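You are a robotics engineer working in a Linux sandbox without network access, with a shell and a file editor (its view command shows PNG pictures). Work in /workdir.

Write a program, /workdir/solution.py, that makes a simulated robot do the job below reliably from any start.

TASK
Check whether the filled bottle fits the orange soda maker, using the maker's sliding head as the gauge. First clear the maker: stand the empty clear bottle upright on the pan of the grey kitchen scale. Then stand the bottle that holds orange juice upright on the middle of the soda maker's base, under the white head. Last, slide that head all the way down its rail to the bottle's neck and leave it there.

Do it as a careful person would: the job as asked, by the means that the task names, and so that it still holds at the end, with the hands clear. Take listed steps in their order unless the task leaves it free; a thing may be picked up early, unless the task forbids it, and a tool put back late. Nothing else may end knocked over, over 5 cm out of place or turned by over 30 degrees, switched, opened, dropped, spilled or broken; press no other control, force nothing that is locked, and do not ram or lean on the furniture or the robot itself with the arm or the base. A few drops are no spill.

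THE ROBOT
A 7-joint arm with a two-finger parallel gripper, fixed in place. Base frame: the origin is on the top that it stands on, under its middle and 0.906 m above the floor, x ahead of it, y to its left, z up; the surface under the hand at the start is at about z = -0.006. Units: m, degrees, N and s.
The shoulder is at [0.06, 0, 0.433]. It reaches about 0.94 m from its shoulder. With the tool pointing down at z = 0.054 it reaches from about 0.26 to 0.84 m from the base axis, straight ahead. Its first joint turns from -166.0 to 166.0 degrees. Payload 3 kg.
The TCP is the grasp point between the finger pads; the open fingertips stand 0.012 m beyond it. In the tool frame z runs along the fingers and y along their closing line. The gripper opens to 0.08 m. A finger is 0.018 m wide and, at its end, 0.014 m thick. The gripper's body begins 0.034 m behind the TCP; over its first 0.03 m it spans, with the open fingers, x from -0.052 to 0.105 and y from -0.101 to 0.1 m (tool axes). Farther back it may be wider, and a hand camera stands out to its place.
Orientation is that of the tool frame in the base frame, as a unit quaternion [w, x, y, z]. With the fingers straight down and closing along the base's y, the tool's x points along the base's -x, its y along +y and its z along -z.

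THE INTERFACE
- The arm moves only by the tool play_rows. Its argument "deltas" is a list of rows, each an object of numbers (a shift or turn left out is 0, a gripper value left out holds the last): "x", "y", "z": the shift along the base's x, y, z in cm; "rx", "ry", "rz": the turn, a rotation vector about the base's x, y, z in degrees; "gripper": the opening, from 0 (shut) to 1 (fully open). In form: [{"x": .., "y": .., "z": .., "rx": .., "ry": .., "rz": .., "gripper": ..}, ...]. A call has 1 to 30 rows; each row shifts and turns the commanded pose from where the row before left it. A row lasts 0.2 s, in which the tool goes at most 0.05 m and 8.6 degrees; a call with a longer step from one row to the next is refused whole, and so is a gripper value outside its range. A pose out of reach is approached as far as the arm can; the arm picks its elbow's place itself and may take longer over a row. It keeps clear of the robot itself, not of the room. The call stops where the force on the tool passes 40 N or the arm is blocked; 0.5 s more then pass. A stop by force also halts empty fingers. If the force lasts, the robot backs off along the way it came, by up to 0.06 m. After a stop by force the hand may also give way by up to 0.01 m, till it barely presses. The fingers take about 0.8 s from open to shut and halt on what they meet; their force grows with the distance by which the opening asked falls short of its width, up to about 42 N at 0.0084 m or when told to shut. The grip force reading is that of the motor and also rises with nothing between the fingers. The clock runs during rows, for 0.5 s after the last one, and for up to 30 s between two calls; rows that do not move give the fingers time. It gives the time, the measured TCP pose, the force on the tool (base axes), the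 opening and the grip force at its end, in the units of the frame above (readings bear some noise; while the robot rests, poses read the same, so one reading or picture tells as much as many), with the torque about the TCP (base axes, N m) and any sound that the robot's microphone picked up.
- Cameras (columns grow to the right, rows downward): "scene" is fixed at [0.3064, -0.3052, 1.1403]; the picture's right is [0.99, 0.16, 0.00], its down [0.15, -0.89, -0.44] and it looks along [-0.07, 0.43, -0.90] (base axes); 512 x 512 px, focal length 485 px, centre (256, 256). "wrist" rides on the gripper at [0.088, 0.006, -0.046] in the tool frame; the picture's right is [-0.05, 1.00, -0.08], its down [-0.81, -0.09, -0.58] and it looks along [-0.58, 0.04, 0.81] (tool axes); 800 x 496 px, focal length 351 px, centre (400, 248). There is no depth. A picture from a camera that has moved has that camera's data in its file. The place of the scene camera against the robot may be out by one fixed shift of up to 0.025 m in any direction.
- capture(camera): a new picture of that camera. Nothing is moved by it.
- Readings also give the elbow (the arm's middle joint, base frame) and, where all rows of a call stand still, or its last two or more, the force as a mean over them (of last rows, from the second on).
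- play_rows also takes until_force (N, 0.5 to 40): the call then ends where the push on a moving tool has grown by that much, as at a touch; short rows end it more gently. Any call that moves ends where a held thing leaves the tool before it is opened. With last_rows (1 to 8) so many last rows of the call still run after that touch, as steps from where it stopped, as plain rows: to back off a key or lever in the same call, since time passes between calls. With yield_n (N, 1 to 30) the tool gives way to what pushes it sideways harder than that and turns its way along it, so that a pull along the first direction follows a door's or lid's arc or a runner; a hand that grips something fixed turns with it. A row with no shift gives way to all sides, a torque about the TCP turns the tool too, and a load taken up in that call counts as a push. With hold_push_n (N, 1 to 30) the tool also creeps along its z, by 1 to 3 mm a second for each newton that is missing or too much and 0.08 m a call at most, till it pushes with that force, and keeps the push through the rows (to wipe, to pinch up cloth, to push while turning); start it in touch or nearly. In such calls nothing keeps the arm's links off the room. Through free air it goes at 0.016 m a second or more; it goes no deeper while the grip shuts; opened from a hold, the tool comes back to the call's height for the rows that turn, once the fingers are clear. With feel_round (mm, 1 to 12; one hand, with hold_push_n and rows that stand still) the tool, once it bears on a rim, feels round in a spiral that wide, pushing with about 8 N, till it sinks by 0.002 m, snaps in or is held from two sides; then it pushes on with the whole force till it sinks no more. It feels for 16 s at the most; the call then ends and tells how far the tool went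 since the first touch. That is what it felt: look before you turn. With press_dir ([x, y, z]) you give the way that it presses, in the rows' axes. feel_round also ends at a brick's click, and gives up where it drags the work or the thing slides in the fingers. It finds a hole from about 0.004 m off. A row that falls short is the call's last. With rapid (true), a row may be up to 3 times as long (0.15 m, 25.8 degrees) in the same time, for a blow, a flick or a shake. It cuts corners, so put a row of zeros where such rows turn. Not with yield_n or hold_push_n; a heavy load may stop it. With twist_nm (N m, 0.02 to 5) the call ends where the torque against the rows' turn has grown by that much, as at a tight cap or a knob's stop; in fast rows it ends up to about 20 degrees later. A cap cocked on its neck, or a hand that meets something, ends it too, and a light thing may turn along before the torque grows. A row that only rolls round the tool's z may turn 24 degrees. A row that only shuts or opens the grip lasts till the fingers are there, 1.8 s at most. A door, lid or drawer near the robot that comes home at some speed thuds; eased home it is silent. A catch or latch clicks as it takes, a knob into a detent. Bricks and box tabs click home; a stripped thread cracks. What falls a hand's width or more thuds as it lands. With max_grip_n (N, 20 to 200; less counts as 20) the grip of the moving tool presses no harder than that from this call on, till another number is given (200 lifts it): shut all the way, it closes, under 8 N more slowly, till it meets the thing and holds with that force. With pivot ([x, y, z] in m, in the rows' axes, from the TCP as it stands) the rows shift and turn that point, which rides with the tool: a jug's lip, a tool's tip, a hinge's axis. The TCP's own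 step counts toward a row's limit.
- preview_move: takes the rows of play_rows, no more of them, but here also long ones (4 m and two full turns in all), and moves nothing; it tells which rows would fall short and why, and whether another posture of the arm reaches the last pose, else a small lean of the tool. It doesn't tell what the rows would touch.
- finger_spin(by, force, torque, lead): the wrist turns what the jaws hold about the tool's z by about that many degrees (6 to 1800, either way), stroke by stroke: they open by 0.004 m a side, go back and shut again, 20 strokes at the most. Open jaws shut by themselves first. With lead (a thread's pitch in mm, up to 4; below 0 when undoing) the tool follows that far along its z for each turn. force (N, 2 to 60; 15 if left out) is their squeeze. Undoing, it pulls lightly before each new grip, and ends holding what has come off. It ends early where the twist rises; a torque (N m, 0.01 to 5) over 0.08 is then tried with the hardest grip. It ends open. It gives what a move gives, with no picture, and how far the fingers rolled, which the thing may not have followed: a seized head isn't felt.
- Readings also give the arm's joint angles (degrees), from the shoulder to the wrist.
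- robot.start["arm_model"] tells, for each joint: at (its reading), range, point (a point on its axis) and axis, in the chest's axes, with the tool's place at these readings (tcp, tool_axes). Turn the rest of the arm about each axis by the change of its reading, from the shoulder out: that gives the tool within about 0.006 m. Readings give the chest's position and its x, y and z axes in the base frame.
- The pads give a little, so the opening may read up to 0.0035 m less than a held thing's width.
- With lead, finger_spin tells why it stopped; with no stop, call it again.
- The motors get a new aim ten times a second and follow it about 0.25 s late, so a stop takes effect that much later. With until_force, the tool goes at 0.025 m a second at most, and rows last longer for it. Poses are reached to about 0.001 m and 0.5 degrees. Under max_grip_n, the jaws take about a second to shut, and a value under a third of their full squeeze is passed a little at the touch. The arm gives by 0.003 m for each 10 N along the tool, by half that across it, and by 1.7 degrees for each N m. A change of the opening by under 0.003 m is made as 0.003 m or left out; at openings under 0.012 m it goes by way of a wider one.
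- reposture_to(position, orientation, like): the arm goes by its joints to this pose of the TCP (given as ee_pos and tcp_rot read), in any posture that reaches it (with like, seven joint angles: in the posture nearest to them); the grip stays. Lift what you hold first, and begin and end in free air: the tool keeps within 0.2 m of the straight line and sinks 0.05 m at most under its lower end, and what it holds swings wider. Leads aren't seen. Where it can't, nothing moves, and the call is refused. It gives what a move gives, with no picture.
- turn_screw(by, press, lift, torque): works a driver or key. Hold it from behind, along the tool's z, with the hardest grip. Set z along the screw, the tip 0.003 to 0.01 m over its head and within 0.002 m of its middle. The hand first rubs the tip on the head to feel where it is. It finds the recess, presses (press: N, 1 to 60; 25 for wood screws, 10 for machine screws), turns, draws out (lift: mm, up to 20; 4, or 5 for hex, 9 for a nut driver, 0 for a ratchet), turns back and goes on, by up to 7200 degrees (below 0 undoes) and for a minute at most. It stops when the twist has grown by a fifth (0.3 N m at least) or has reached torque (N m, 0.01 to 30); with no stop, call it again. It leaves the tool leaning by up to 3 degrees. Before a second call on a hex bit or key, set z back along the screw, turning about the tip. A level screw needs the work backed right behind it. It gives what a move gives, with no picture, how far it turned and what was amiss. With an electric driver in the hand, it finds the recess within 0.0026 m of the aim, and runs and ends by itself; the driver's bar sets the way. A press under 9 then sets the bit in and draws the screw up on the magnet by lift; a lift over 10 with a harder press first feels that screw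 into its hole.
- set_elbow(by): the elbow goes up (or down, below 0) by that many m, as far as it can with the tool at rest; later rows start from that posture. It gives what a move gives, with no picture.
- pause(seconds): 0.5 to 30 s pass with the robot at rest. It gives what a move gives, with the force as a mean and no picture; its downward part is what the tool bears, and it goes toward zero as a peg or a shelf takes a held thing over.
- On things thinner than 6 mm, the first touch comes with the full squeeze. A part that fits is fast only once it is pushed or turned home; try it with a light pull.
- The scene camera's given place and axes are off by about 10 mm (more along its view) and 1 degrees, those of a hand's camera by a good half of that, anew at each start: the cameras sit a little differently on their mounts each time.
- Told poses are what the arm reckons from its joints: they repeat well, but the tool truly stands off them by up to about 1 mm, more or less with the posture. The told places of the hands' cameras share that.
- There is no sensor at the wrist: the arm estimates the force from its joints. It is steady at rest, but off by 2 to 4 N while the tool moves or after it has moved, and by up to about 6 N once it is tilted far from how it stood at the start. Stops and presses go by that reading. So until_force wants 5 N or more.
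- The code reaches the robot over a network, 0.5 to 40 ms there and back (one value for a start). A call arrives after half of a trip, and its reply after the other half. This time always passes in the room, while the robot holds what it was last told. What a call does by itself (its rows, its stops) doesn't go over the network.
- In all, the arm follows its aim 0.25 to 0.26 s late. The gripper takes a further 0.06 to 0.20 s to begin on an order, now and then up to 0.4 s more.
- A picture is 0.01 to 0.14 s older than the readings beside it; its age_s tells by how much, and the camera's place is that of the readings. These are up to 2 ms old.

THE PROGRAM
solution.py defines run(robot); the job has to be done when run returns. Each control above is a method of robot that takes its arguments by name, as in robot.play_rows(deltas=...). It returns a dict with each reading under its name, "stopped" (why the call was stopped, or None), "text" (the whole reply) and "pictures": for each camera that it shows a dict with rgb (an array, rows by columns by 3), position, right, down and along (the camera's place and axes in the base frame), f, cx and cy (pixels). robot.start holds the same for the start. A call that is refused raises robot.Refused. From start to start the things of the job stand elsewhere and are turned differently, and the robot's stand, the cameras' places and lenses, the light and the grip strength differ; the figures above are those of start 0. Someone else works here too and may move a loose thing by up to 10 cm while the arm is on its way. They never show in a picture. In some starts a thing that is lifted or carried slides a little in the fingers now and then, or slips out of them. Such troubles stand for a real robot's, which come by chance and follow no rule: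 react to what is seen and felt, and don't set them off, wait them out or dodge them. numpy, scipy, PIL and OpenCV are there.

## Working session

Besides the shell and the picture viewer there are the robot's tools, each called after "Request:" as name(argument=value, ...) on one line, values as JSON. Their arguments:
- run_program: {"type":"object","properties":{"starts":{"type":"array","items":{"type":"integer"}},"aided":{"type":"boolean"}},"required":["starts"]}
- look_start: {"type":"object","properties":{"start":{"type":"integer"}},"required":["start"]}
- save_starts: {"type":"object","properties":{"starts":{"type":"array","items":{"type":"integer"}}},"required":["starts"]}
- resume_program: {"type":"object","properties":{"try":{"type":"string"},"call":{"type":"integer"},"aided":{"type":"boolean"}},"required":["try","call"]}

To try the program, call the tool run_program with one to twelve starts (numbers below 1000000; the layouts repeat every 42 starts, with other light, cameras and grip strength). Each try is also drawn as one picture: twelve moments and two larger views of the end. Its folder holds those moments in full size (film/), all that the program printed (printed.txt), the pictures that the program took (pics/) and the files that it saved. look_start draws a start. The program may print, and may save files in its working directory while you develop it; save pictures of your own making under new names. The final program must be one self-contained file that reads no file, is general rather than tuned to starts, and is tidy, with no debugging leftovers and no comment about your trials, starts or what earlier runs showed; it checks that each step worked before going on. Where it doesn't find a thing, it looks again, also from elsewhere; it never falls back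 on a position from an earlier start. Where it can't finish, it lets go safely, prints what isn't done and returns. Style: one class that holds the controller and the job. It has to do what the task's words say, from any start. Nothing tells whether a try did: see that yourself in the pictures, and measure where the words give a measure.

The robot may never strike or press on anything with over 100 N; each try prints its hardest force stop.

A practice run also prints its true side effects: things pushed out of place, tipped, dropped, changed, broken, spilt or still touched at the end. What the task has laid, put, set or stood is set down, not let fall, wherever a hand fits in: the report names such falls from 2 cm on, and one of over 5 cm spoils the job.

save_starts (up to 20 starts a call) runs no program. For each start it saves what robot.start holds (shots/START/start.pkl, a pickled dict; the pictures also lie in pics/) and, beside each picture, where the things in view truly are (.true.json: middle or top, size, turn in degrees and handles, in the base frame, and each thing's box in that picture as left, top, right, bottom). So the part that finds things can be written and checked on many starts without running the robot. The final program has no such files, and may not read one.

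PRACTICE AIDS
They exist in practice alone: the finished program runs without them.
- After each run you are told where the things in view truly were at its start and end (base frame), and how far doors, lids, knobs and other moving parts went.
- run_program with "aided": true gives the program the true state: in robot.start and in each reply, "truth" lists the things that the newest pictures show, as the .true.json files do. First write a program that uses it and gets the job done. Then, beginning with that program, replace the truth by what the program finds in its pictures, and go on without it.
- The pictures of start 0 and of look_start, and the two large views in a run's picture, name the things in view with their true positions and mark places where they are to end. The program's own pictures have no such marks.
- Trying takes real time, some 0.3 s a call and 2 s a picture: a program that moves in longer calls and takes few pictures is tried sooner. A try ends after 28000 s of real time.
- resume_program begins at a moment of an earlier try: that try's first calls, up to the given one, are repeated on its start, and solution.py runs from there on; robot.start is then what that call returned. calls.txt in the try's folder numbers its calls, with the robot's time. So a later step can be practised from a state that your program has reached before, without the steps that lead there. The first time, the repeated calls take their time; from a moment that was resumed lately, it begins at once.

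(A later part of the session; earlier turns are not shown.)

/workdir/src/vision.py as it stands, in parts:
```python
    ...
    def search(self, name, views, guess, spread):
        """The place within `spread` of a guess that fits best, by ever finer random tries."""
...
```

Request:
run_program(starts=[42,43,44,45,46,47,48,49,50,51], aided=true)

```text
start 42: the program ran to its end; ended at 303 s after 169 calls; force stops 0; side effects: none; picture: runs/017_start42/film.png
truly, at the start (base frame, m): soda bottle middle [0.485, 0.374, 0.112], turned -98.0 degrees; kitchen scale pan top [0.248, -0.188, 0.011], turned -91.0 degrees; soda bottle middle [0.298, 0.346, 0.096], turned -87.0 degrees; soda maker base top [0.485, 0.374, 0.009], turned -98.0 degrees; soda maker head middle [0.507, 0.371, 0.31], slid to 0.0004 (shut 0.0, open 0.075); soda maker gas button middle [0.609, 0.357, 0.356], slid to -0.0 (shut 0.0, open 0.003); citrus press lever middle [0.506, 0.172, 0.305], turned to 59.9 degrees (shut -8.0, open 70.0); stand mixer speed dial middle [0.552, 0.525, 0.281], turned to 0.0 degrees (shut 0.0, open 120.0); stand mixer head middle [0.481, 0.601, 0.279], turned to -0.0 degrees (shut 0.0, open 50.0)
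truly, at the end (base frame, m): soda bottle middle [0.25, -0.186, 0.114], turned 120.0 degrees; kitchen scale pan top [0.248, -0.188, 0.011], turned -91.0 degrees; soda bottle middle [0.483, 0.374, 0.112], turned -81.0 degrees; soda maker head middle [0.507, 0.371, 0.236], slid to 0.075 (shut 0.0, open 0.075); citrus press lever middle [0.506, 0.172, 0.305], turned to 59.9 degrees (shut -8.0, open 70.0); kitchen window sash middle [0.729, -0.055, 0.477], slid to -0.0 (shut 0.0, open 0.305); churn crank middle [0.584, -0.061, 0.198], turned to -0.0 degrees (shut 0.0, open 360.0); soda maker gas button middle [0.609, 0.357, 0.356], slid to -0.0 (shut 0.0, open 0.003)
truly, parts that move: soda maker head slides from 0 (shut) to 75 (open) mm: 0.4 at the start, 0.4 to 75 on the way, 75 at the end; soda maker gas button slides from 0 (shut) to 3 (open) mm: -0 at the start, -0 to -0 on the way, -0 at the end; citrus press lever turns from -8 (shut) to 70 (open) degrees: 59.9 at the start, 59.9 to 59.9 on the way, 59.9 at the end; stand mixer speed dial turns from 0 (shut) to 120 (open) degrees: 0 at the start, 0 to 0 on the way, 0 at the end; stand mixer head turns from 0 (shut) to 50 (open) degrees: -0 at the start, -0 to -0 on the way, -0 at the end; kitchen window sash slides from 0 (shut) to 305 (open) mm: -0 at the start, -0 to -0 on the way, -0 at the end; churn crank turns from 0 (shut) to 360 (open) degrees: -0 at the start, -0 to -0 on the way, -0 at the end; pepper mill crank turns from 0 (shut) to 360 (open) degrees: -0 at the start, -0 to -0 on the way, -0 at the end
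Trouble: FAKE juice [-0.1811 -0.0531 -0.016 ] -> [-0.1439 -0.1021 -0.016 ] Done: the juice bottle fits the soda maker.

start 43: the program ran to its end; ended at 257 s after 148 calls; force stops 0; side effects: none; picture: runs/017_start43/film.png
truly, at the start (base frame, m): soda bottle middle [0.512, 0.345, 0.113], turned -102.0 degrees; kitchen scale pan top [0.274, -0.228, 0.012], turned -85.0 degrees; soda bottle middle [0.39, 0.135, 0.097], turned 14.0 degrees; soda maker base top [0.512, 0.345, 0.01], turned -102.0 degrees; soda maker head middle [0.533, 0.341, 0.311], slid to 0.0004 (shut 0.0, open 0.075); stand mixer head middle [0.525, 0.568, 0.28], turned to -0.0 degrees (shut 0.0, open 50.0); soda maker gas button middle [0.635, 0.32, 0.357], slid to -0.0 (shut 0.0, open 0.003); stand mixer speed dial middle [0.594, 0.491, 0.282], turned to 0.0 degrees (shut 0.0, open 120.0); citrus press lever middle [0.566, 0.144, 0.306], turned to 59.9 degrees (shut -8.0, open 70.0)
truly, at the end (base frame, m): soda bottle middle [0.274, -0.228, 0.115], turned 119.0 degrees; kitchen scale pan top [0.274, -0.228, 0.012], turned -85.0 degrees; soda bottle middle [0.51, 0.346, 0.113], turned 38.0 degrees; soda maker head middle [0.533, 0.341, 0.236], slid to 0.075 (shut 0.0, open 0.075); citrus press lever middle [0.566, 0.144, 0.306], turned to 59.9 degrees (shut -8.0, open 70.0); kitchen window sash middle [0.759, -0.093, 0.478], slid to -0.0 (shut 0.0, open 0.305); churn crank middle [0.599, -0.086, 0.199], turned to -0.0 degrees (shut 0.0, open 360.0); soda maker gas button middle [0.635, 0.32, 0.357], slid to -0.0 (shut 0.0, open 0.003)
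truly, parts that move: soda maker head slides from 0 (shut) to 75 (open) mm: 0.4 at the start, 0.4 to 75 on the way, 75 at the end; stand mixer head turns from 0 (shut) to 50 (open) degrees: -0 at the start, -0 to -0 on the way, -0 at the end; soda maker gas button slides from 0 (shut) to 3 (open) mm: -0 at the start, -0 to -0 on the way, -0 at the end; stand mixer speed dial turns from 0 (shut) to 120 (open) degrees: 0 at the start, 0 to 0 on the way, 0 at the end; citrus press lever turns from -8 (shut) to 70 (open) degrees: 59.9 at the start, 59.9 to 59.9 on the way, 59.9 at the end; kitchen window sash slides from 0 (shut) to 305 (open) mm: -0 at the start, -0 to -0 on the way, -0 at the end; churn crank turns from 0 (shut) to 360 (open) degrees: -0 at the start, -0 to -0 on the way, -0 at the end; pepper mill crank turns from 0 (shut) to 360 (open) degrees: -0 at the start, -0 to -0 on the way, -0 at the end
Trouble: FAKE empty [0.001  0.0007 0.    ] -> [-0.01    0.0244  0.    ] Done: the juice bottle fits the soda maker.

start 44: the program ran to its end; ended at 301 s after 171 calls; force stops 0; side effects: none; picture: runs/017_start44/film.png
truly, at the start (base frame, m): soda bottle middle [0.458, 0.365, 0.111], turned -91.0 degrees; kitchen scale pan top [0.205, -0.213, 0.01], turned -95.0 degrees; soda bottle middle [0.338, 0.22, 0.095], turned -1.0 degrees; soda maker base top [0.458, 0.365, 0.008], turned -91.0 degrees; soda maker head middle [0.48, 0.365, 0.309], slid to 0.0004 (shut 0.0, open 0.075); soda maker gas button middle [0.583, 0.363, 0.354], slid to -0.0 (shut 0.0, open 0.003); stand mixer speed dial middle [0.544, 0.518, 0.28], turned to 0.0 degrees (shut 0.0, open 120.0); stand mixer head middle [0.473, 0.594, 0.277], turned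 to -0.0 degrees (shut 0.0, open 50.0); citrus press lever middle [0.523, 0.147, 0.304], turned to 59.9 degrees (shut -8.0, open 70.0); soda maker middle [0.513, 0.364, 0.172], turned -91.0 degrees
truly, at the end (base frame, m): soda bottle middle [0.21, -0.209, 0.113], turned 120.0 degrees; soda bottle middle [0.461, 0.365, 0.111], turned 42.0 degrees; soda maker head middle [0.48, 0.365, 0.234], slid to 0.075 (shut 0.0, open 0.075); citrus press lever middle [0.523, 0.147, 0.304], turned to 59.9 degrees (shut -8.0, open 70.0); kitchen window sash middle [0.72, -0.063, 0.476], slid to -0.0 (shut 0.0, open 0.305); churn crank middle [0.569, -0.073, 0.196], turned to -0.0 degrees (shut 0.0, open 360.0); soda maker gas button middle [0.583, 0.363, 0.354], slid to -0.0 (shut 0.0, open 0.003)
truly, parts that move: soda maker head slides from 0 (shut) to 75 (open) mm: 0.4 at the start, 0.4 to 75 on the way, 75 at the end; soda maker gas button slides from 0 (shut) to 3 (open) mm: -0 at the start, -0 to -0 on the way, -0 at the end; stand mixer speed dial turns from 0 (shut) to 120 (open) degrees: 0 at the start, 0 to 0 on the way, 0 at the end; stand mixer head turns from 0 (shut) to 50 (open) degrees: -0 at the start, -0 to -0 on the way, -0 at the end; citrus press lever turns from -8 (shut) to 70 (open) degrees: 59.9 at the start, 59.9 to 59.9 on the way, 59.9 at the end; kitchen window sash slides from 0 (shut) to 305 (open) mm: -0 at the start, -0 to -0 on the way, -0 at the end; churn crank turns from 0 (shut) to 360 (open) degrees: -0 at the start, -0 to -0 on the way, -0 at the end; pepper mill crank turns from 0 (shut) to 360 (open) degrees: -0 at the start, -0 to -0 on the way, -0 at the end
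Trouble: FAKE empty [0.0009 0.0006 0.    ] -> [-0.0192 -0.0299  0.    ] Done: the juice bottle fits the soda maker.

start 45: the program ran to its end; ended at 272 s after 155 calls; force stops 0; side effects: none; picture: runs/017_start45/film.png
truly, at the start (base frame, m): soda bottle middle [0.484, 0.395, 0.119], turned -90.0 degrees; kitchen scale pan top [0.273, -0.17, 0.018], turned -99.0 degrees; soda bottle middle [0.328, 0.171, 0.103], turned -173.0 degrees; soda maker base top [0.484, 0.395, 0.016], turned -90.0 degrees; soda maker head middle [0.506, 0.396, 0.317], slid to 0.0004 (shut 0.0, open 0.075); citrus press lever middle [0.507, 0.21, 0.312], turned to 59.9 degrees (shut -8.0, open 70.0); soda maker gas button middle [0.609, 0.396, 0.362], slid to -0.0 (shut 0.0, open 0.003); kitchen window sash middle [0.745, -0.022, 0.484], slid to -0.0 (shut 0.0, open 0.305); churn crank middle [0.597, -0.038, 0.204], turned to -0.0 degrees (shut 0.0, open 360.0)
truly, at the end (base frame, m): soda bottle middle [0.274, -0.168, 0.121], turned 122.0 degrees; kitchen scale pan top [0.273, -0.17, 0.018], turned -99.0 degrees; soda bottle middle [0.484, 0.393, 0.119], turned -128.0 degrees; soda maker head middle [0.506, 0.396, 0.242], slid to 0.075 (shut 0.0, open 0.075); citrus press lever middle [0.507, 0.21, 0.312], turned to 59.9 degrees (shut -8.0, open 70.0); kitchen window sash middle [0.745, -0.022, 0.484], slid to -0.0 (shut 0.0, open 0.305); churn crank middle [0.597, -0.038, 0.204], turned to -0.0 degrees (shut 0.0, open 360.0)
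truly, parts that move: soda maker head slides from 0 (shut) to 75 (open) mm: 0.4 at the start, 0.4 to 75 on the way, 75 at the end; citrus press lever turns from -8 (shut) to 70 (open) degrees: 59.9 at the start, 59.9 to 59.9 on the way, 59.9 at the end; soda maker gas button slides from 0 (shut) to 3 (open) mm: -0 at the start, -0 to -0 on the way, -0 at the end; kitchen window sash slides from 0 (shut) to 305 (open) mm: -0 at the start, -0 to -0 on the way, -0 at the end; churn crank turns from 0 (shut) to 360 (open) degrees: -0 at the start, -0 to -0 on the way, -0 at the end; stand mixer head turns from 0 (shut) to 50 (open) degrees: -0 at the start, -0 to -0 on the way, -0 at the end; stand mixer speed dial turns from 0 (shut) to 120 (open) degrees: 0 at the start, 0 to 0 on the way, 0 at the end; pepper mill crank turns from 0 (shut) to 360 (open) degrees: -0 at the start, -0 to -0 on the way, -0 at the end
Trouble: FAKE empty [ 0.0008 -0.0002  0.    ] -> [-0.1081 -0.0281 -0.016 ] Done: the juice bottle fits the soda maker.

start 46: the program ran to its end; ended at 244 s after 136 calls; force stops 0; side effects: none; picture: runs/017_start46/film.png
truly, at the start (base frame, m): soda bottle middle [0.445, 0.413, 0.112], turned -83.0 degrees; kitchen scale pan top [0.277, -0.168, 0.011], turned -86.0 degrees; soda bottle middle [0.321, 0.373, 0.096], turned -144.0 degrees; soda maker base top [0.445, 0.413, 0.009], turned -83.0 degrees; soda maker head middle [0.466, 0.416, 0.31], slid to 0.0004 (shut 0.0, open 0.075); citrus press lever middle [0.5, 0.21, 0.305], turned to 59.9 degrees (shut -8.0, open 70.0); soda maker gas button middle [0.569, 0.428, 0.355], slid to -0.0 (shut 0.0, open 0.003); kitchen window sash middle [0.745, 0.013, 0.477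], slid to -0.0 (shut 0.0, open 0.305); churn crank middle [0.585, 0.014, 0.197], turned to -0.0 degrees (shut 0.0, open 360.0)
truly, at the end (base frame, m): soda bottle middle [0.276, -0.167, 0.114], turned 136.0 degrees; soda bottle middle [0.442, 0.416, 0.112], turned -136.0 degrees; soda maker base top [0.445, 0.413, 0.009], turned -83.0 degrees; soda maker head middle [0.466, 0.416, 0.235], slid to 0.075 (shut 0.0, open 0.075); citrus press lever middle [0.5, 0.21, 0.305], turned to 59.9 degrees (shut -8.0, open 70.0); kitchen window sash middle [0.745, 0.013, 0.477], slid to -0.0 (shut 0.0, open 0.305); churn crank middle [0.585, 0.014, 0.197], turned to -0.0 degrees (shut 0.0, open 360.0)
truly, parts that move: soda maker head slides from 0 (shut) to 75 (open) mm: 0.4 at the start, 0.4 to 75 on the way, 75 at the end; citrus press lever turns from -8 (shut) to 70 (open) degrees: 59.9 at the start, 59.9 to 59.9 on the way, 59.9 at the end; soda maker gas button slides from 0 (shut) to 3 (open) mm: -0 at the start, -0 to -0 on the way, -0 at the end; kitchen window sash slides from 0 (shut) to 305 (open) mm: -0 at the start, -0 to -0 on the way, -0 at the end; churn crank turns from 0 (shut) to 360 (open) degrees: -0 at the start, -0 to -0 on the way, -0 at the end; stand mixer head turns from 0 (shut) to 50 (open) degrees: -0 at the start, -0 to -0 on the way, -0 at the end; stand mixer speed dial turns from 0 (shut) to 120 (open) degrees: 0 at the start, 0 to 0 on the way, 0 at the end; pepper mill crank turns from 0 (shut) to 360 (open) degrees: -0 at the start, -0 to -0 on the way, -0 at the end
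Trouble: FAKE blocked Done: the juice bottle fits the soda maker.

start 47: the program ran to its end; ended at 270 s after 156 calls; force stops 0; side effects: none; picture: runs/017_start47/film.png
truly, at the start (base frame, m): soda bottle middle [0.465, 0.514, 0.117], turned -87.0 degrees; kitchen scale pan top [0.296, -0.077, 0.016], turned -97.0 degrees; soda bottle middle [0.375, 0.261, 0.101], turned -72.0 degrees; soda maker base top [0.465, 0.514, 0.014], turned -87.0 degrees; soda maker head middle [0.487, 0.515, 0.315], slid to 0.0004 (shut 0.0, open 0.075); citrus press lever middle [0.547, 0.322, 0.31], turned to 59.9 degrees (shut -8.0, open 70.0); soda maker gas button middle [0.59, 0.522, 0.361], slid to -0.0 (shut 0.0, open 0.003); churn crank middle [0.55, 0.134, 0.203], turned to -0.0 degrees (shut 0.0, open 360.0)
truly, at the end (base frame, m): soda bottle middle [0.298, -0.074, 0.119], turned 148.0 degrees; kitchen scale pan top [0.296, -0.077, 0.016], turned -97.0 degrees; soda bottle middle [0.466, 0.516, 0.117], turned -37.0 degrees; soda maker base top [0.465, 0.514, 0.014], turned -87.0 degrees; soda maker head middle [0.487, 0.515, 0.241], slid to 0.075 (shut 0.0, open 0.075); kitchen window sash middle [0.762, 0.108, 0.483], slid to -0.0 (shut 0.0, open 0.305); churn crank middle [0.55, 0.134, 0.203], turned to -0.0 degrees (shut 0.0, open 360.0); citrus press lever middle [0.547, 0.322, 0.31], turned to 59.9 degrees (shut -8.0, open 70.0); pepper mill crank middle [0.592, -0.091, 0.153], turned to -0.0 degrees (shut 0.0, open 360.0)
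truly, parts that move: soda maker head slides from 0 (shut) to 75 (open) mm: 0.4 at the start, 0.4 to 75 on the way, 75 at the end; citrus press lever turns from -8 (shut) to 70 (open) degrees: 59.9 at the start, 59.9 to 59.9 on the way, 59.9 at the end; soda maker gas button slides from 0 (shut) to 3 (open) mm: -0 at the start, -0 to -0 on the way, -0 at the end; churn crank turns from 0 (shut) to 360 (open) degrees: -0 at the start, -0 to -0 on the way, -0 at the end; kitchen window sash slides from 0 (shut) to 305 (open) mm: -0 at the start, -0 to -0 on the way, -0 at the end; pepper mill crank turns from 0 (shut) to 360 (open) degrees: -0 at the start, -0 to -0 on the way, -0 at the end; jar sealer door turns from 0 (shut) to 110 (open) degrees: 0 at the start, 0 to 0 on the way, 0 at the end; churn paddle turns from 0 (shut) to 360 (open) degrees: 0 at the start, 0 to 0 on the way, 0 at the end
Trouble: FAKE juice [-0.1028 -0.2473 -0.016 ] -> [-0.1351 -0.3056 -0.016 ] Done: the juice bottle fits the soda maker.

start 48: the program ran to its end; ended at 243 s after 135 calls; force stops 0; side effects: none; picture: runs/017_start48/film.png
truly, at the start (base frame, m): soda bottle middle [0.484, 0.336, 0.111], turned -95.0 degrees; kitchen scale pan top [0.226, -0.222, 0.01], turned -88.0 degrees; soda bottle middle [0.339, 0.249, 0.095], turned 75.0 degrees; soda maker base top [0.484, 0.336, 0.008], turned -95.0 degrees; soda maker head middle [0.505, 0.334, 0.309], slid to 0.0004 (shut 0.0, open 0.075); stand mixer head middle [0.506, 0.568, 0.278], turned to -0.0 degrees (shut 0.0, open 50.0)
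truly, at the end (base frame, m): soda bottle middle [0.225, -0.223, 0.113], turned 125.0 degrees; kitchen scale pan top [0.226, -0.222, 0.01], turned -88.0 degrees; soda bottle middle [0.478, 0.34, 0.111], turned 99.0 degrees; soda maker base top [0.484, 0.336, 0.008], turned -95.0 degrees; soda maker head middle [0.505, 0.334, 0.234], slid to 0.075 (shut 0.0, open 0.075); citrus press lever middle [0.53, 0.139, 0.304], turned to 59.9 degrees (shut -8.0, open 70.0); kitchen window sash middle [0.723, -0.099, 0.476], slid to -0.0 (shut 0.0, open 0.305); churn crank middle [0.519, -0.1, 0.197], turned to -0.0 degrees (shut 0.0, open 360.0); soda maker gas button middle [0.608, 0.325, 0.355], slid to -0.0 (shut 0.0, open 0.003)
truly, parts that move: soda maker head slides from 0 (shut) to 75 (open) mm: 0.4 at the start, 0.4 to 75 on the way, 75 at the end; stand mixer head turns from 0 (shut) to 50 (open) degrees: -0 at the start, -0 to -0 on the way, -0 at the end; soda maker gas button slides from 0 (shut) to 3 (open) mm: -0 at the start, -0 to -0 on the way, -0 at the end; citrus press lever turns from -8 (shut) to 70 (open) degrees: 59.9 at the start, 59.9 to 59.9 on the way, 59.9 at the end; kitchen window sash slides from 0 (shut) to 305 (open) mm: -0 at the start, -0 to -0 on the way, -0 at the end; churn crank turns from 0 (shut) to 360 (open) degrees: -0 at the start, -0 to -0 on the way, -0 at the end; pepper mill crank turns from 0 (shut) to 360 (open) degrees: -0 at the start, -0 to -0 on the way, -0 at the end; stand mixer speed dial turns from 0 (shut) to 120 (open) degrees: 0 at the start, 0 to 0 on the way, 0 at the end
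Trouble: FAKE blocked Done: the juice bottle fits the soda maker.

start 49: the program ran to its end; ended at 302 s after 169 calls; force stops 0; side effects: none; picture: runs/017_start49/film.png
truly, at the start (base frame, m): soda bottle middle [0.517, 0.36, 0.112], turned -99.0 degrees; kitchen scale pan top [0.268, -0.233, 0.011], turned -104.0 degrees; soda bottle middle [0.392, 0.166, 0.096], turned 61.0 degrees; soda maker head middle [0.538, 0.357, 0.31], slid to 0.0004 (shut 0.0, open 0.075); soda maker gas button middle [0.64, 0.34, 0.356], slid to -0.0 (shut 0.0, open 0.003); citrus press lever middle [0.589, 0.163, 0.305], turned to 59.9 degrees (shut -8.0, open 70.0); stand mixer speed dial middle [0.604, 0.505, 0.281], turned to 0.0 degrees (shut 0.0, open 120.0); soda maker middle [0.571, 0.351, 0.173], turned -99.0 degrees; stand mixer head middle [0.534, 0.582, 0.278], turned to -0.0 degrees (shut 0.0, open 50.0); kitchen window sash middle [0.772, -0.077, 0.477], slid to -0.0 (shut 0.0, open 0.305)
truly, at the end (base frame, m): soda bottle middle [0.269, -0.231, 0.114], turned 125.0 degrees; soda bottle middle [0.514, 0.362, 0.112], turned 116.0 degrees; soda maker head middle [0.538, 0.357, 0.235], slid to 0.075 (shut 0.0, open 0.075); citrus press lever middle [0.589, 0.163, 0.305], turned to 59.9 degrees (shut -8.0, open 70.0); kitchen window sash middle [0.772, -0.077, 0.477], slid to -0.0 (shut 0.0, open 0.305); churn crank middle [0.67, -0.049, 0.197], turned to -0.0 degrees (shut 0.0, open 360.0); soda maker gas button middle [0.64, 0.34, 0.356], slid to -0.0 (shut 0.0, open 0.003)
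truly, parts that move: soda maker head slides from 0 (shut) to 75 (open) mm: 0.4 at the start, 0.4 to 75 on the way, 75 at the end; soda maker gas button slides from 0 (shut) to 3 (open) mm: -0 at the start, -0 to -0 on the way, -0 at the end; citrus press lever turns from -8 (shut) to 70 (open) degrees: 59.9 at the start, 59.9 to 59.9 on the way, 59.9 at the end; stand mixer speed dial turns from 0 (shut) to 120 (open) degrees: 0 at the start, 0 to 0 on the way, 0 at the end; stand mixer head turns from 0 (shut) to 50 (open) degrees: -0 at the start, -0 to -0 on the way, -0 at the end; kitchen window sash slides from 0 (shut) to 305 (open) mm: -0 at the start, -0 to -0 on the way, -0 at the end; churn crank turns from 0 (shut) to 360 (open) degrees: -0 at the start, -0 to -0 on the way, -0 at the end; pepper mill crank turns from 0 (shut) to 360 (open) degrees: -0 at the start, -0 to -0 on the way, -0 at the end
Trouble: FAKE juice [-0.0896 -0.2127 -0.016 ] -> [-0.0943 -0.121  -0.016 ] Done: the juice bottle fits the soda maker.

start 50: the program ran to its end; ended at 251 s after 142 calls; force stops 0; side effects: none; picture: runs/017_start50/film.png
truly, at the start (base frame, m): soda bottle middle [0.232, 0.498, 0.114], turned -48.0 degrees; kitchen scale pan top [0.425, -0.094, 0.013], turned -42.0 degrees; soda bottle middle [0.224, 0.294, 0.098], turned 88.0 degrees; soda maker head middle [0.248, 0.512, 0.312], slid to 0.0004 (shut 0.0, open 0.075); citrus press lever middle [0.401, 0.376, 0.307], turned to 59.9 degrees (shut -8.0, open 70.0); soda maker gas button middle [0.325, 0.582, 0.358], slid to -0.0 (shut 0.0, open 0.003); kitchen window sash middle [0.695, 0.346, 0.479], slid to -0.0 (shut 0.0, open 0.305); churn crank middle [0.585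, 0.262, 0.2], turned to -0.0 degrees (shut 0.0, open 360.0); soda maker middle [0.273, 0.535, 0.175], turned -48.0 degrees; stand mixer speed dial middle [0.18, 0.665, 0.283], turned to 0.0 degrees (shut 0.0, open 120.0)
truly, at the end (base frame, m): soda bottle middle [0.421, -0.091, 0.116], turned -178.0 degrees; kitchen scale pan top [0.425, -0.094, 0.013], turned -42.0 degrees; soda bottle middle [0.233, 0.496, 0.114], turned 137.0 degrees; soda maker head middle [0.248, 0.512, 0.238], slid to 0.075 (shut 0.0, open 0.075); citrus press lever middle [0.401, 0.376, 0.307], turned to 59.9 degrees (shut -8.0, open 70.0); kitchen window sash middle [0.695, 0.346, 0.479], slid to -0.0 (shut 0.0, open 0.305)
truly, parts that move: soda maker head slides from 0 (shut) to 75 (open) mm: 0.4 at the start, 0.4 to 75 on the way, 75 at the end; citrus press lever turns from -8 (shut) to 70 (open) degrees: 59.9 at the start, 59.9 to 59.9 on the way, 59.9 at the end; soda maker gas button slides from 0 (shut) to 3 (open) mm: -0 at the start, -0 to -0 on the way, -0 at the end; kitchen window sash slides from 0 (shut) to 305 (open) mm: -0 at the start, -0 to -0 on the way, -0 at the end; churn crank turns from 0 (shut) to 360 (open) degrees: -0 at the start, -0 to -0 on the way, -0 at the end; stand mixer speed dial turns from 0 (shut) to 120 (open) degrees: 0 at the start, 0 to 0 on the way, 0 at the end; stand mixer head turns from 0 (shut) to 50 (open) degrees: -0 at the start, -0 to -0 on the way, -0 at the end; pepper mill crank turns from 0 (shut) to 360 (open) degrees: -0 at the start, -0 to -0 on the way, -0 at the end
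Trouble: FAKE empty [0.0011 0.0004 0.    ] -> [ 0.0192 -0.0087  0.    ] Done: the juice bottle fits the soda maker.

start 51: the program ran to its end; ended at 229 s after 164 calls; force stops 0; side effects: soda bottle tipped; lemon half was pushed out of place; soda bottle was dropped, not set down; picture: runs/017_start51/film.png
truly, at the start (base frame, m): soda bottle middle [0.534, 0.328, 0.119], turned -102.0 degrees; kitchen scale pan top [0.231, -0.233, 0.018], turned -95.0 degrees; soda bottle middle [0.372, 0.199, 0.103], turned 121.0 degrees; soda maker base top [0.534, 0.328, 0.016], turned -102.0 degrees; soda maker head middle [0.555, 0.323, 0.317], slid to 0.0004 (shut 0.0, open 0.075); citrus press lever middle [0.574, 0.124, 0.312], turned to 59.9 degrees (shut -8.0, open 70.0); soda maker gas button middle [0.656, 0.302, 0.363], slid to -0.0 (shut 0.0, open 0.003); kitchen window sash middle [0.739, -0.118, 0.484], slid to -0.0 (shut 0.0, open 0.305); churn crank middle [0.587, -0.12, 0.204], turned to -0.0 degrees (shut 0.0, open 360.0)
truly, at the end (base frame, m): soda bottle middle [0.18, -0.079, 0.042], turned 176.0 degrees; kitchen scale pan top [0.231, -0.233, 0.018], turned -95.0 degrees; soda bottle middle [0.372, 0.199, 0.103], turned 121.0 degrees; soda maker base top [0.534, 0.328, 0.016], turned -102.0 degrees; soda maker head middle [0.555, 0.323, 0.317], slid to 0.0005 (shut 0.0, open 0.075); citrus press lever middle [0.574, 0.124, 0.312], turned to 59.9 degrees (shut -8.0, open 70.0); kitchen window sash middle [0.739, -0.118, 0.484], slid to -0.0 (shut 0.0, open 0.305); churn crank middle [0.587, -0.12, 0.204], turned to -0.0 degrees (shut 0.0, open 360.0); soda maker gas button middle [0.656, 0.302, 0.363], slid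 to -0.0 (shut 0.0, open 0.003)
truly, parts that move: soda maker head slides from 0 (shut) to 75 (open) mm: 0.4 at the start, 0.4 to 0.5 on the way, 0.5 at the end; citrus press lever turns from -8 (shut) to 70 (open) degrees: 59.9 at the start, 59.9 to 59.9 on the way, 59.9 at the end; soda maker gas button slides from 0 (shut) to 3 (open) mm: -0 at the start, -0 to -0 on the way, -0 at the end; kitchen window sash slides from 0 (shut) to 305 (open) mm: -0 at the start, -0 to -0 on the way, -0 at the end; churn crank turns from 0 (shut) to 360 (open) degrees: -0 at the start, -0 to -0 on the way, -0 at the end; pepper mill crank turns from 0 (shut) to 360 (open) degrees: -0 at the start, -0 to -0 on the way, -0 at the end; stand mixer speed dial turns from 0 (shut) to 120 (open) degrees: 0 at the start, 0 to 0 on the way, 0 at the end; stand mixer head turns from 0 (shut) to 50 (open) degrees: -0 at the start, -0 to -0 on the way, -0 at the end
Trouble: FAKE empty [0.0009 0.0004 0.    ] -> [-0.002   0.0261  0.    ]
Trouble: the empty bottle is not seen standing.
Trouble: the empty bottle is not seen standing.
Trouble: the empty bottle is not seen standing.
Trouble: the empty bottle is not seen standing.
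Not done: stand the empty bottle on the scale.
Not done: stand the juice bottle on the maker's base. Not done: slide the maker's head down.
```

```bash
cd /workdir; grep -n "left the tool" -B34 -A8 runs/017_start51/trace.txt | cut -c1-230; grep -c "left the tool" runs/017*/trace.txt; grep -n "SEARCH" runs/017_start48/trace.txt | tail -9
```

```text
84-   pause 0 96.1 [0.4356, 0.3481, 0.3562] F [0.1, 0.1, 1.8] g 0.0799 0.2 [37, 3, 4, 125, 7, 60, 34] 
85-   capture 13 wrist clear_maker/pick/look_at
86-   SEARCH empty 1 0.012 [ 0.5353  0.3538  0.0162 -0.2152] [0.66 0.  ] err [-0.7 -0.2  0.2]
87-   SEARCH juice 1 0.012 [ 0.3719  0.1992  0.0002 -0.2152] [0.73 0.97] err [-0.1  0.2  0.2]
88-   repost 0 99.0 [0.3676, 0.3339, 0.3237] F [0.0, -2.6, 1.5] g 0.0799 0.1 [48, -1, 17, 145, -71, 63, -21] 
89-   repost 0 101.0 [0.4509, 0.3482, 0.2416] F [-0.8, -2.2, 1.0] g 0.0799 0.0 [82, 18, -28, 142, -117, 51, -17] 
90-   pause 0 102.1 [0.451, 0.3482, 0.2418] F [-0.8, -2.1, 0.9] g 0.0799 0.1 [82, 18, -28, 142, -117, 51, -17] 
91-   capture 14 wrist clear_maker/pick/peek
92-   SEARCH empty 1 0.012 [ 0.5375  0.3547  0.0162 -0.2152] [0.6 0. ] err [1.5 0.7 0.2]
93-   SEARCH empty 2 0.009 [ 0.5369  0.3544  0.0162 -0.2152] [0.64 0.  ] err [0.9 0.4 0.2]
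94-   repost 0 105.2 [0.4518, 0.3496, 0.2415] F [-1.4, -1.4, 1.2] g 0.0799 0.0 [82, 18, -28, 141, -117, 51, -107] 
95-   repost 0 108.0 [0.4524, 0.3509, 0.242] F [-1.1, -2.6, 0.3] g 0.0799 0.0 [86, 19, -32, 141, -117, 49, -196] 
96-   play_r 19 112.3 [0.5362, 0.3547, 0.2121] F [-1.0, -3.5, 1.6] g 0.0799 0.1 [77, 31, -32, 128, -123, 42, -191] 
97-   play_r 3 113.8 [0.5362, 0.3547, 0.2119] F [-1.6, -3.0, 2.5] g 0.0425 24.9 [77, 32, -32, 128, -123, 42, -191] 
98-   play_r 3 115.0 [0.5361, 0.3544, 0.2217] F [-0.8, -3.2, -0.6] g 0.0425 24.5 [78, 30, -33, 128, -123, 42, -192] 
99-   play_r 25 120.5 [0.4141, 0.3541, 0.232] F [-1.5, -2.9, -0.5] g 0.0418 23.5 [88, 18, -28, 144, -113, 53, -196] 
100-      TRUTH bottle [0.417 0.354 0.129] tilt 0
101-   repost 0 121.2 [0.4129, 0.3542, 0.2308] F [-0.9, -2.9, 0.1] g 0.0418 23.0 [88, 18, -28, 144, -113, 53, -196] 
102-      TRUTH bottle [0.417 0.354 0.127] tilt 0
103-   repost 0 122.3 [0.4132, 0.3534, 0.2885] F [-1.2, -3.0, 0.1] g 0.0418 23.3 [88, 7, -29, 147, -111, 54, -205] 
104-      TRUTH bottle [0.417 0.353 0.185] tilt 0
105-   repost 0 123.3 [0.4129, 0.3541, 0.3452] F [-1.8, -2.5, -0.5] g 0.0418 23.5 [87, -4, -29, 149, -108, 56, -207] 
106-      TRUTH bottle [0.416 0.368 0.243] tilt 8
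107-   repost 0 124.9 [0.3979, 0.3339, 0.326] F [-1.0, -1.9, 0.0] g 0.0418 23.9 [88, -2, -27, 151, -102, 61, -207] 
108-      TRUTH bottle [0.403 0.344 0.223] tilt 6
109-   REFUSED reposture_to it found no way there; nothing moved [0.314 0.284 0.369] [  99.   -5.  -24.  145.  -60.   90. -207.]
110-   repost 0 126.1 [0.3718, 0.3148, 0.3532] F [0.6, -2.3, 0.8] g 0.0418 23.6 [90, -4, -22, 148, -81, 75, -207] 
111-      TRUTH bottle [0.383 0.327 0.251] tilt 9
112-   repost 0 127.5 [0.3136, 0.2843, 0.3692] F [0.7, -3.1, -0.4] g 0.0418 23.4 [93, -5, -17, 146, -60, 90, -207] 
113-      TRUTH bottle [0.324 0.291 0.266] tilt 6
114-   repost 0 129.1 [0.1721, 0.1958, 0.4356] F [2.0, -2.7, 0.9] g 0.0418 23.4 [92, -13, -12, 141, -20, 120, -194] 
115-      TRUTH bottle [0.172 0.192 0.332] tilt 0
116-   repost 0 130.9 [0.2371, 0.0987, 0.4398] F [3.8, -1.4, 0.3] g 0.041 21.5 [57, -17, -8, 144, -18, 121, -193] 
117-      TRUTH bottle [0.235 0.096 0.326] tilt 0
118:   repost 0 132.2 [0.2452, 0.0568, 0.4416] F [2.8, -1.5, 2.2] g 0.0043 0.1 [43, -18, -6, 145, -17, 122, -193] heard: thud|stopped: the held thing left the tool; the commanded pose is now the measured one
119-      TRUTH bottle [ 0.182 -0.087  0.049] tilt 90
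120-   play_r 3 134.1 [0.245, 0.0573, 0.4414] F [2.5, -2.1, 2.6] g 0.0796 0.1 [43, -18, -6, 145, -17, 122, -193] 
121-      TRUTH bottle [ 0.18  -0.079  0.042] tilt 88
122-   play_r 19 138.4 [0.2985, 0.1242, 0.472] F [1.7, -3.1, 1.5] g 0.0796 0.0 [44, -6, -4, 128, -15, 127, -193] 
123-   repost 0 141.3 [0.2986, 0.1238, 0.4722] F [2.2, -1.6, 0.8] g 0.0796 0.1 [39, -6, 0, 128, -14, 127, -103] 
124-   repost 0 144.1 [0.299, 0.1241, 0.4717] F [2.1, -1.4, 2.4] g 0.0796 0.3 [41, -6, -2, 128, -15, 127, -13] 
125-   pause 0 145.2 [0.299, 0.1241, 0.4718] F [2.1, -1.5, 2.4] g 0.0796 0.0 [41, -6, -2, 128, -15, 127, -13] 
126-   capture 15 wrist clear_maker/peek
runs/017_start42/trace.txt:0
runs/017_start43/trace.txt:0
runs/017_start44/trace.txt:0
runs/017_start45/trace.txt:0
runs/017_start46/trace.txt:0
runs/017_start47/trace.txt:0
runs/017_start48/trace.txt:0
runs/017_start49/trace.txt:0
runs/017_start50/trace.txt:0
runs/017_start51/trace.txt:1
135:   SEARCH maker 1 0.012 [ 0.4812  0.3372  0.0098 -0.0929] [0.76 0.88] err [-2.8  1.2  1.8]
139:   SEARCH juice 1 0.012 [ 0.328   0.2114 -0.0062  0.    ] [0.72 0.98] err [-3.  -0.6  1.8]
140:   SEARCH juice 2 0.009 [ 0.332   0.2109 -0.0062  0.    ] [0.62 0.93] err [ 1.  -1.1  1.8]
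166:   SEARCH juice 1 0.012 [0.4753 0.3382 0.0098 0.    ] [0.71 0.82] err [-2.7 -1.8  1.8]
177:   SEARCH maker 3 0.012 [ 0.4818  0.3373  0.0098 -0.0896] [0.6  0.77] err [-2.2  1.3  1.8]
178:   SEARCH juice 3 0.012 [0.4781 0.3414 0.0098 0.    ] [0.81 0.81] err [0.1 1.4 1.8]
190:   SEARCH head 1 0 [ 0.4818  0.3373 -0.0615 -0.0896] [0.47 0.98] 
197:   SEARCH scale 1 0.012 [ 0.2265 -0.2197  0.0118  0.0416] [0.68 0.92] err [0.5 2.3 1.8]
198:   SEARCH empty 1 0.012 [ 0.2246 -0.2198  0.0118  0.    ] [0.59 0.  ] err [-0.4  3.2  1.8]
```

View /workdir/runs/017_start51/film.png

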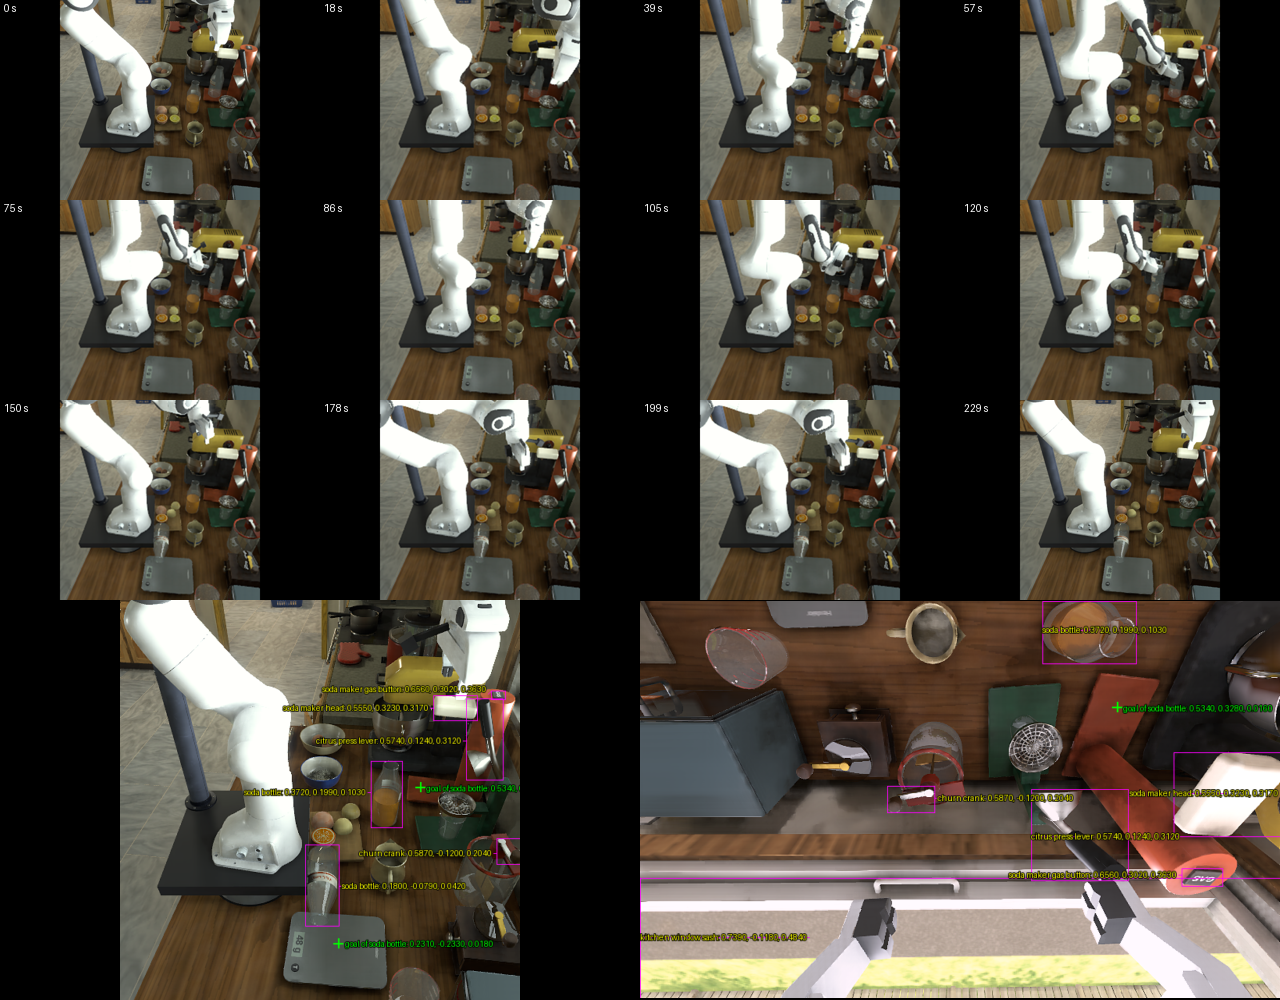

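```bash
cd /workdir; cat > dev/slides.py <<'E'
import sys,re,glob,numpy as np
pat=sys.argv[1] if len(sys.argv)>1 else '0'
for f in sorted(glob.glob(f'/workdir/runs/{pat}*/trace.txt')):
    held=None; out=[]; last=None
    for l in open(f):
        m=re.match(r'\s+(repost|play_r|pause)\S* (\d+) ([\d.]+) (\[.*?\]) F (\[.*?\]) g ([\d.]+) ([\d.]+)',l)
        if m:
            t=float(m[3]);p=np.array(eval(m[4]));g=float(m[6]);gf=float(m[7])
            if held is None and .038<g<.047 and gf>8: held=dict(t=t,g=g,rows=[],d=0,p=p,gs=[],lost='')
            elif held and (g>.047 or g<.038):
                if g<.038: held['lost']='LOST t%.1f d%.2f z%.3f'%(t-held['t'],held['d']+np.linalg.norm(p-held['p']),p[2])
                held['T']=t-held['t']; out.append(held); held=None
            if held: held['d']+=np.linalg.norm(p-held['p']); held['p']=p; held['gs'].append(g)
            last=t,p,g
        m=re.search(r'TRUTH bottle \[(.*)\]',l)
        if m and held:
            b=np.array(m[1].split(),float)
            if np.linalg.norm((b-last[1])[:2])<.03: held['rows'].append((last[0]-held['t'],held['d'],last[1][2]-b[2]+.103-.195,last[2]-held['g']))
    s=[]
    for h in out:
        ev=[];prev=0
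        for r in h['rows']:
            if r[2]-prev>.0025 : ev.append('t%.1f d%.2f slid%.0f dg%.1f'%(r[0],r[1],r[2]*1e3,r[3]*1e3)); prev=r[2]
        s.append('g%.1f%+.1f T%.0f'%(h['g']*1e3,(min(h['gs'])-h['g'])*1e3,h['T'])+(' '+str(ev) if ev else '')+h['lost'])
    if s: print(f.split('/')[-2],' | '.join(s))
E
python dev/slides.py
```

```text
006_start3 g43.6+0.0 T25 | g43.2+0.0 T16
006_start4 g43.8+0.0 T8 | g43.7-0.4 T25 | g43.2-0.3 T15
007_start1 g43.4-0.6 T27 | g43.4+0.0 T15
007_start11 g42.8+0.0 T8
007_start15 g43.3-0.4 T25
007_start2 g43.3+0.0 T24 | g43.8+0.0 T15
007_start20 g43.7+0.0 T8
007_start25 g43.6+0.0 T24 | g42.9+0.0 T14
007_start29 g43.3+0.0 T9 | g43.5-0.5 T26 | g43.7+0.0 T3LOST t3.2 d0.03 z0.216
007_start8 g43.6+0.0 T24 | g42.5-0.4 T15
009_start0 g43.7+0.0 T8
009_start12 g42.9+0.0 T9
012_start0 g43.7+0.0 T8 | g42.7-0.9 T29 | g43.5-0.2 T15 ['t5.8 d0.18 slid3 dg-0.2']
012_start1 g43.1-1.2 T28 | g43.4+0.0 T2LOST t2.3 d0.03 z0.218 | g43.4-0.4 T16
012_start12 g42.9+0.0 T9 | g43.5+0.0 T26 | g42.9+0.0 T14
012_start5 g42.5+0.0 T27 | g43.7+0.0 T9
013_start11 g43.1+0.0 T6 | g41.9+0.0 T25 | g42.6-0.2 T14
013_start2 g43.5+0.0 T28 | g43.3-0.1 T14
013_start20 g42.7+0.0 T8 | g42.7-0.2 T27 | g43.0+0.0 T15
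013_start25 g43.6+0.0 T26 | g42.6+0.0 T14
013_start3 g43.6+0.0 T28 | g43.0-0.3 T15
013_start4 g43.5+0.0 T9 | g43.5-0.5 T29 | g43.5+0.0 T14
013_start7 g43.1+0.0 T28 | g43.3+0.0 T15
013_start8 g43.6+0.0 T29 | g43.9+0.0 T15
014_start10 g43.8+0.0 T10 | g43.7-0.1 T25 | g43.9-0.1 T15
014_start13 g43.7-1.8 T29 | g43.7-0.1 T14
014_start14 g43.0-0.2 T9 | g43.0+0.0 T27 | g42.8-0.2 T15
014_start15 g43.3-0.1 T30 | g43.8-0.1 T14 ['t11.3 d0.29 slid3 dg-0.1']
014_start16 g43.1+0.0 T7 | g43.7+0.0 T24 | g43.1+0.0 T14
014_start17 g43.5+0.0 T6 | g43.5+0.0 T27 | g42.8-0.3 T15
014_start18 g43.4+0.0 T28 | g43.1+0.0 T15
014_start29 g43.8-0.1 T11 ['t5.0 d0.12 slid4 dg-0.1'] | g43.7-0.4 T25 ['t6.4 d0.13 slid11 dg-0.4'] | g43.7+0.0 T4LOST t4.2 d0.12 z0.218 | g43.5+0.0 T13
014_start6 g43.3+0.0 T7 | g43.3+0.0 T28 | g43.3+0.0 T14
014_start9 g43.3+0.0 T28 | g43.5+0.0 T15
015_start1010 g43.3-0.4 T26 | g43.3+0.0 T14
015_start1021 g43.6+0.0 T26 | g43.9+0.0 T14
015_start113 g43.9-0.2 T12 | g43.9-0.6 T27 | g43.7-1.5 T15
015_start19 g43.5+0.0 T8 | g43.7-0.2 T28 | g43.5+0.0 T14
015_start21 g42.3+0.0 T25 | g43.0-0.2 T14
015_start22 g43.6-0.7 T8 ['t2.1 d0.02 slid11 dg-0.7'] | g43.6-0.7 T29 ['t16.1 d0.62 slid3 dg-0.4'] | g43.2+0.0 T14
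015_start23 g43.7+0.0 T10 ['t7.7 d0.16 slid4 dg0.0'] | g43.6+0.0 T26 | g43.7+0.0 T14
015_start24 g42.8+0.0 T9 | g43.3+0.0 T25 | g42.8+0.0 T14
015_start26 g43.9-0.3 T12 ['t3.5 d0.02 slid8 dg-0.3'] | g43.6-1.1 T25 ['t6.6 d0.14 slid12 dg-0.8'] | g43.9-0.3 T3 ['t2.0 d0.04 slid35 dg0.0']LOST t2.7 d0.04 z0.224 | g42.8-1.0 T13
015_start27 g43.3+0.0 T27 | g43.9-0.4 T15 ['t3.0 d0.07 slid4 dg-0.4']
015_start71 g43.6+0.0 T11 ['t4.1 d0.09 slid3 dg0.0'] | g43.6+0.0 T27 ['t8.4 d0.19 slid3 dg0.0'] | g43.6+0.0 T14
016_start28 g42.8-1.0 T6 ['t3.0 d0.07 slid19 dg-1.0'] | g43.5-0.4 T26 | g42.6-0.6 T14
017_start42 g43.7+0.0 T8 | g43.5+0.0 T8 | g43.0+0.0 T26 | g43.7+0.0 T15
017_start43 g43.2+0.0 T6 | g43.0-1.2 T26 | g43.6-1.2 T15
017_start44 g43.7+0.0 T7 | g43.5-1.5 T7 ['t2.8 d0.03 slid11 dg-0.5'] | g43.7-0.4 T26 | g42.4-0.2 T15
017_start45 g43.3+0.0 T15 | g43.3-0.4 T22 | g43.3-0.4 T15
017_start46 g42.9+0.0 T9 | g43.6+0.0 T28 | g42.9+0.0 T14
017_start47 g43.9+0.0 T8 | g42.6-0.7 T27 | g43.9+0.0 T17
017_start48 g43.5-0.3 T7 ['t1.1 d0.01 slid3 dg0.0'] | g43.5+0.0 T27 | g43.5+0.0 T14 ['t1.1 d0.01 slid3 dg0.0']
017_start49 g43.1-0.4 T8 | g42.7-0.7 T6 ['t3.5 d0.04 slid12 dg-0.7'] | g43.1-1.3 T28 | g43.1+0.0 T15
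017_start50 g43.5+0.0 T6 | g43.5-1.3 T24 | g43.9-0.4 T15
017_start51 g43.6+0.0 T7 | g42.5-1.5 T18 ['t6.7 d0.13 slid11 dg-0.7', 't17.1 d0.69 slid22 dg-1.5']LOST t18.4 d0.73 z0.442
```

```bash
cd /workdir; for r in 014_start13 012_start1 017_start49 017_start50 015_start113 016_start28; do echo == $r; python - runs/$r/trace.txt <<'E'
import sys,re,numpy as np
held=None
for l in open(sys.argv[1]):
    m=re.match(r'\s+(repost|play_r|pause)\S* (\d+) ([\d.]+) (\[.*?\]) F (\[.*?\]) g ([\d.]+) ([\d.]+)',l)
    if m:
        t=float(m[3]);p=np.array(eval(m[4]));g=float(m[6]);gf=float(m[7])
        if held is None and .038<g<.047 and gf>8: held=(t,p,g); print('  HOLD g%.1f f%.0f'%(g*1e3,gf),end=' '); pg=g
        elif held and (g>.047 or g<.038): print('END t%.0f dz%.0f'%(t-held[0],(p-held[1])[2]*1e3)); held=None
        elif held and abs(g-pg)>.00005: print('[%s t%.1f dz%.0f dg%.1f f%.0f]'%(m[1][0],t-held[0],(p-held[1])[2]*1e3,(g-held[2])*1e3,gf),end=' '); pg=g
E
done
```

```text
== 014_start13
  HOLD g43.7 f30 [r t8.9 dz93 dg-0.1 f30] [r t13.7 dz137 dg-1.2 f27] [r t20.9 dz134 dg-1.8 f25] END t29 dz5
  HOLD g43.7 f31 [r t5.7 dz25 dg-0.1 f30] END t14 dz17
== 012_start1
  HOLD g43.1 f37 [r t17.3 dz246 dg-0.1 f37] [r t18.9 dz164 dg-1.2 f33] END t28 dz5
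  HOLD g43.4 f37 END t2 dz26
  HOLD g43.4 f37 [r t4.0 dz26 dg-0.4 f35] END t16 dz17
== 017_start49
  HOLD g43.1 f34 [p t6.8 dz1 dg-0.4 f32] END t8 dz1
  HOLD g42.7 f34 [p t1.6 dz10 dg-0.2 f34] [p t3.5 dz11 dg-0.7 f33] END t6 dz11
  HOLD g43.1 f34 [r t15.7 dz201 dg-1.1 f31] [r t23.6 dz22 dg-1.3 f30] END t28 dz3
  HOLD g43.1 f34 END t15 dz16
== 017_start50
  HOLD g43.5 f36 END t6 dz0
  HOLD g43.5 f36 [r t9.3 dz77 dg-0.2 f36] [r t19.5 dz22 dg-1.3 f32] END t24 dz3
  HOLD g43.9 f36 [r t6.0 dz35 dg-0.4 f35] END t15 dz17
== 015_start113
  HOLD g43.9 f45 [p t10.3 dz0 dg-0.2 f44] END t12 dz-0
  HOLD g43.9 f45 [p t1.1 dz12 dg1.0 f0] [p t6.6 dz19 dg-0.4 f43] [r t9.5 dz134 dg-0.6 f42] [r t11.2 dz125 dg-0.4 f42] END t27 dz5
  HOLD g43.7 f44 [r t4.1 dz34 dg-0.7 f42] [p t10.6 dz25 dg-1.5 f38] END t15 dz18
== 016_start28
  HOLD g42.8 f43 [r t3.0 dz20 dg-1.0 f20] [r t3.8 dz20 dg-0.8 f43] END t6 dz20
  HOLD g43.5 f43 [r t15.0 dz139 dg-0.4 f42] END t26 dz3
  HOLD g42.6 f43 [r t3.1 dz35 dg-0.6 f40] END t14 dz18
```

```bash
cd /workdir; ls runs/017_start51/pics | wc -l; ls runs/017_start51/pics | head -70 | tr '\n' ' '
```

```text
82
000_scene.json 000_scene.png 000_wrist.json 000_wrist.png 003_wrist.json 003_wrist.png 007_wrist.json 007_wrist.png 010_wrist.json 010_wrist.png 014_wrist.json 014_wrist.png 019_wrist.json 019_wrist.png 023_wrist.json 023_wrist.png 026_wrist.json 026_wrist.png 030_wrist.json 030_wrist.png 035_wrist.json 035_wrist.png 054_wrist.json 054_wrist.png 063_wrist.json 063_wrist.png 066_wrist.json 066_wrist.png 070_wrist.json 070_wrist.png 073_wrist.json 073_wrist.png 078_wrist.json 078_wrist.png 105_wrist.json 105_wrist.png 110_wrist.json 110_wrist.png 113_wrist.json 113_wrist.png 116_wrist.json 116_wrist.png 120_wrist.json 120_wrist.png 124_wrist.json 124_wrist.png 129_wrist.json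 129_wrist.png 132_wrist.json 132_wrist.png 135_wrist.json 135_wrist.png 138_wrist.json 138_wrist.png 142_wrist.json 142_wrist.png 146_wrist.json 146_wrist.png 151_wrist.json 151_wrist.png 154_wrist.json 154_wrist.png 157_wrist.json 157_wrist.png 160_wrist.json 160_wrist.png 164_wrist.json 164_wrist.png 168_wrist.json 168_wrist.png # notes (dev)
```

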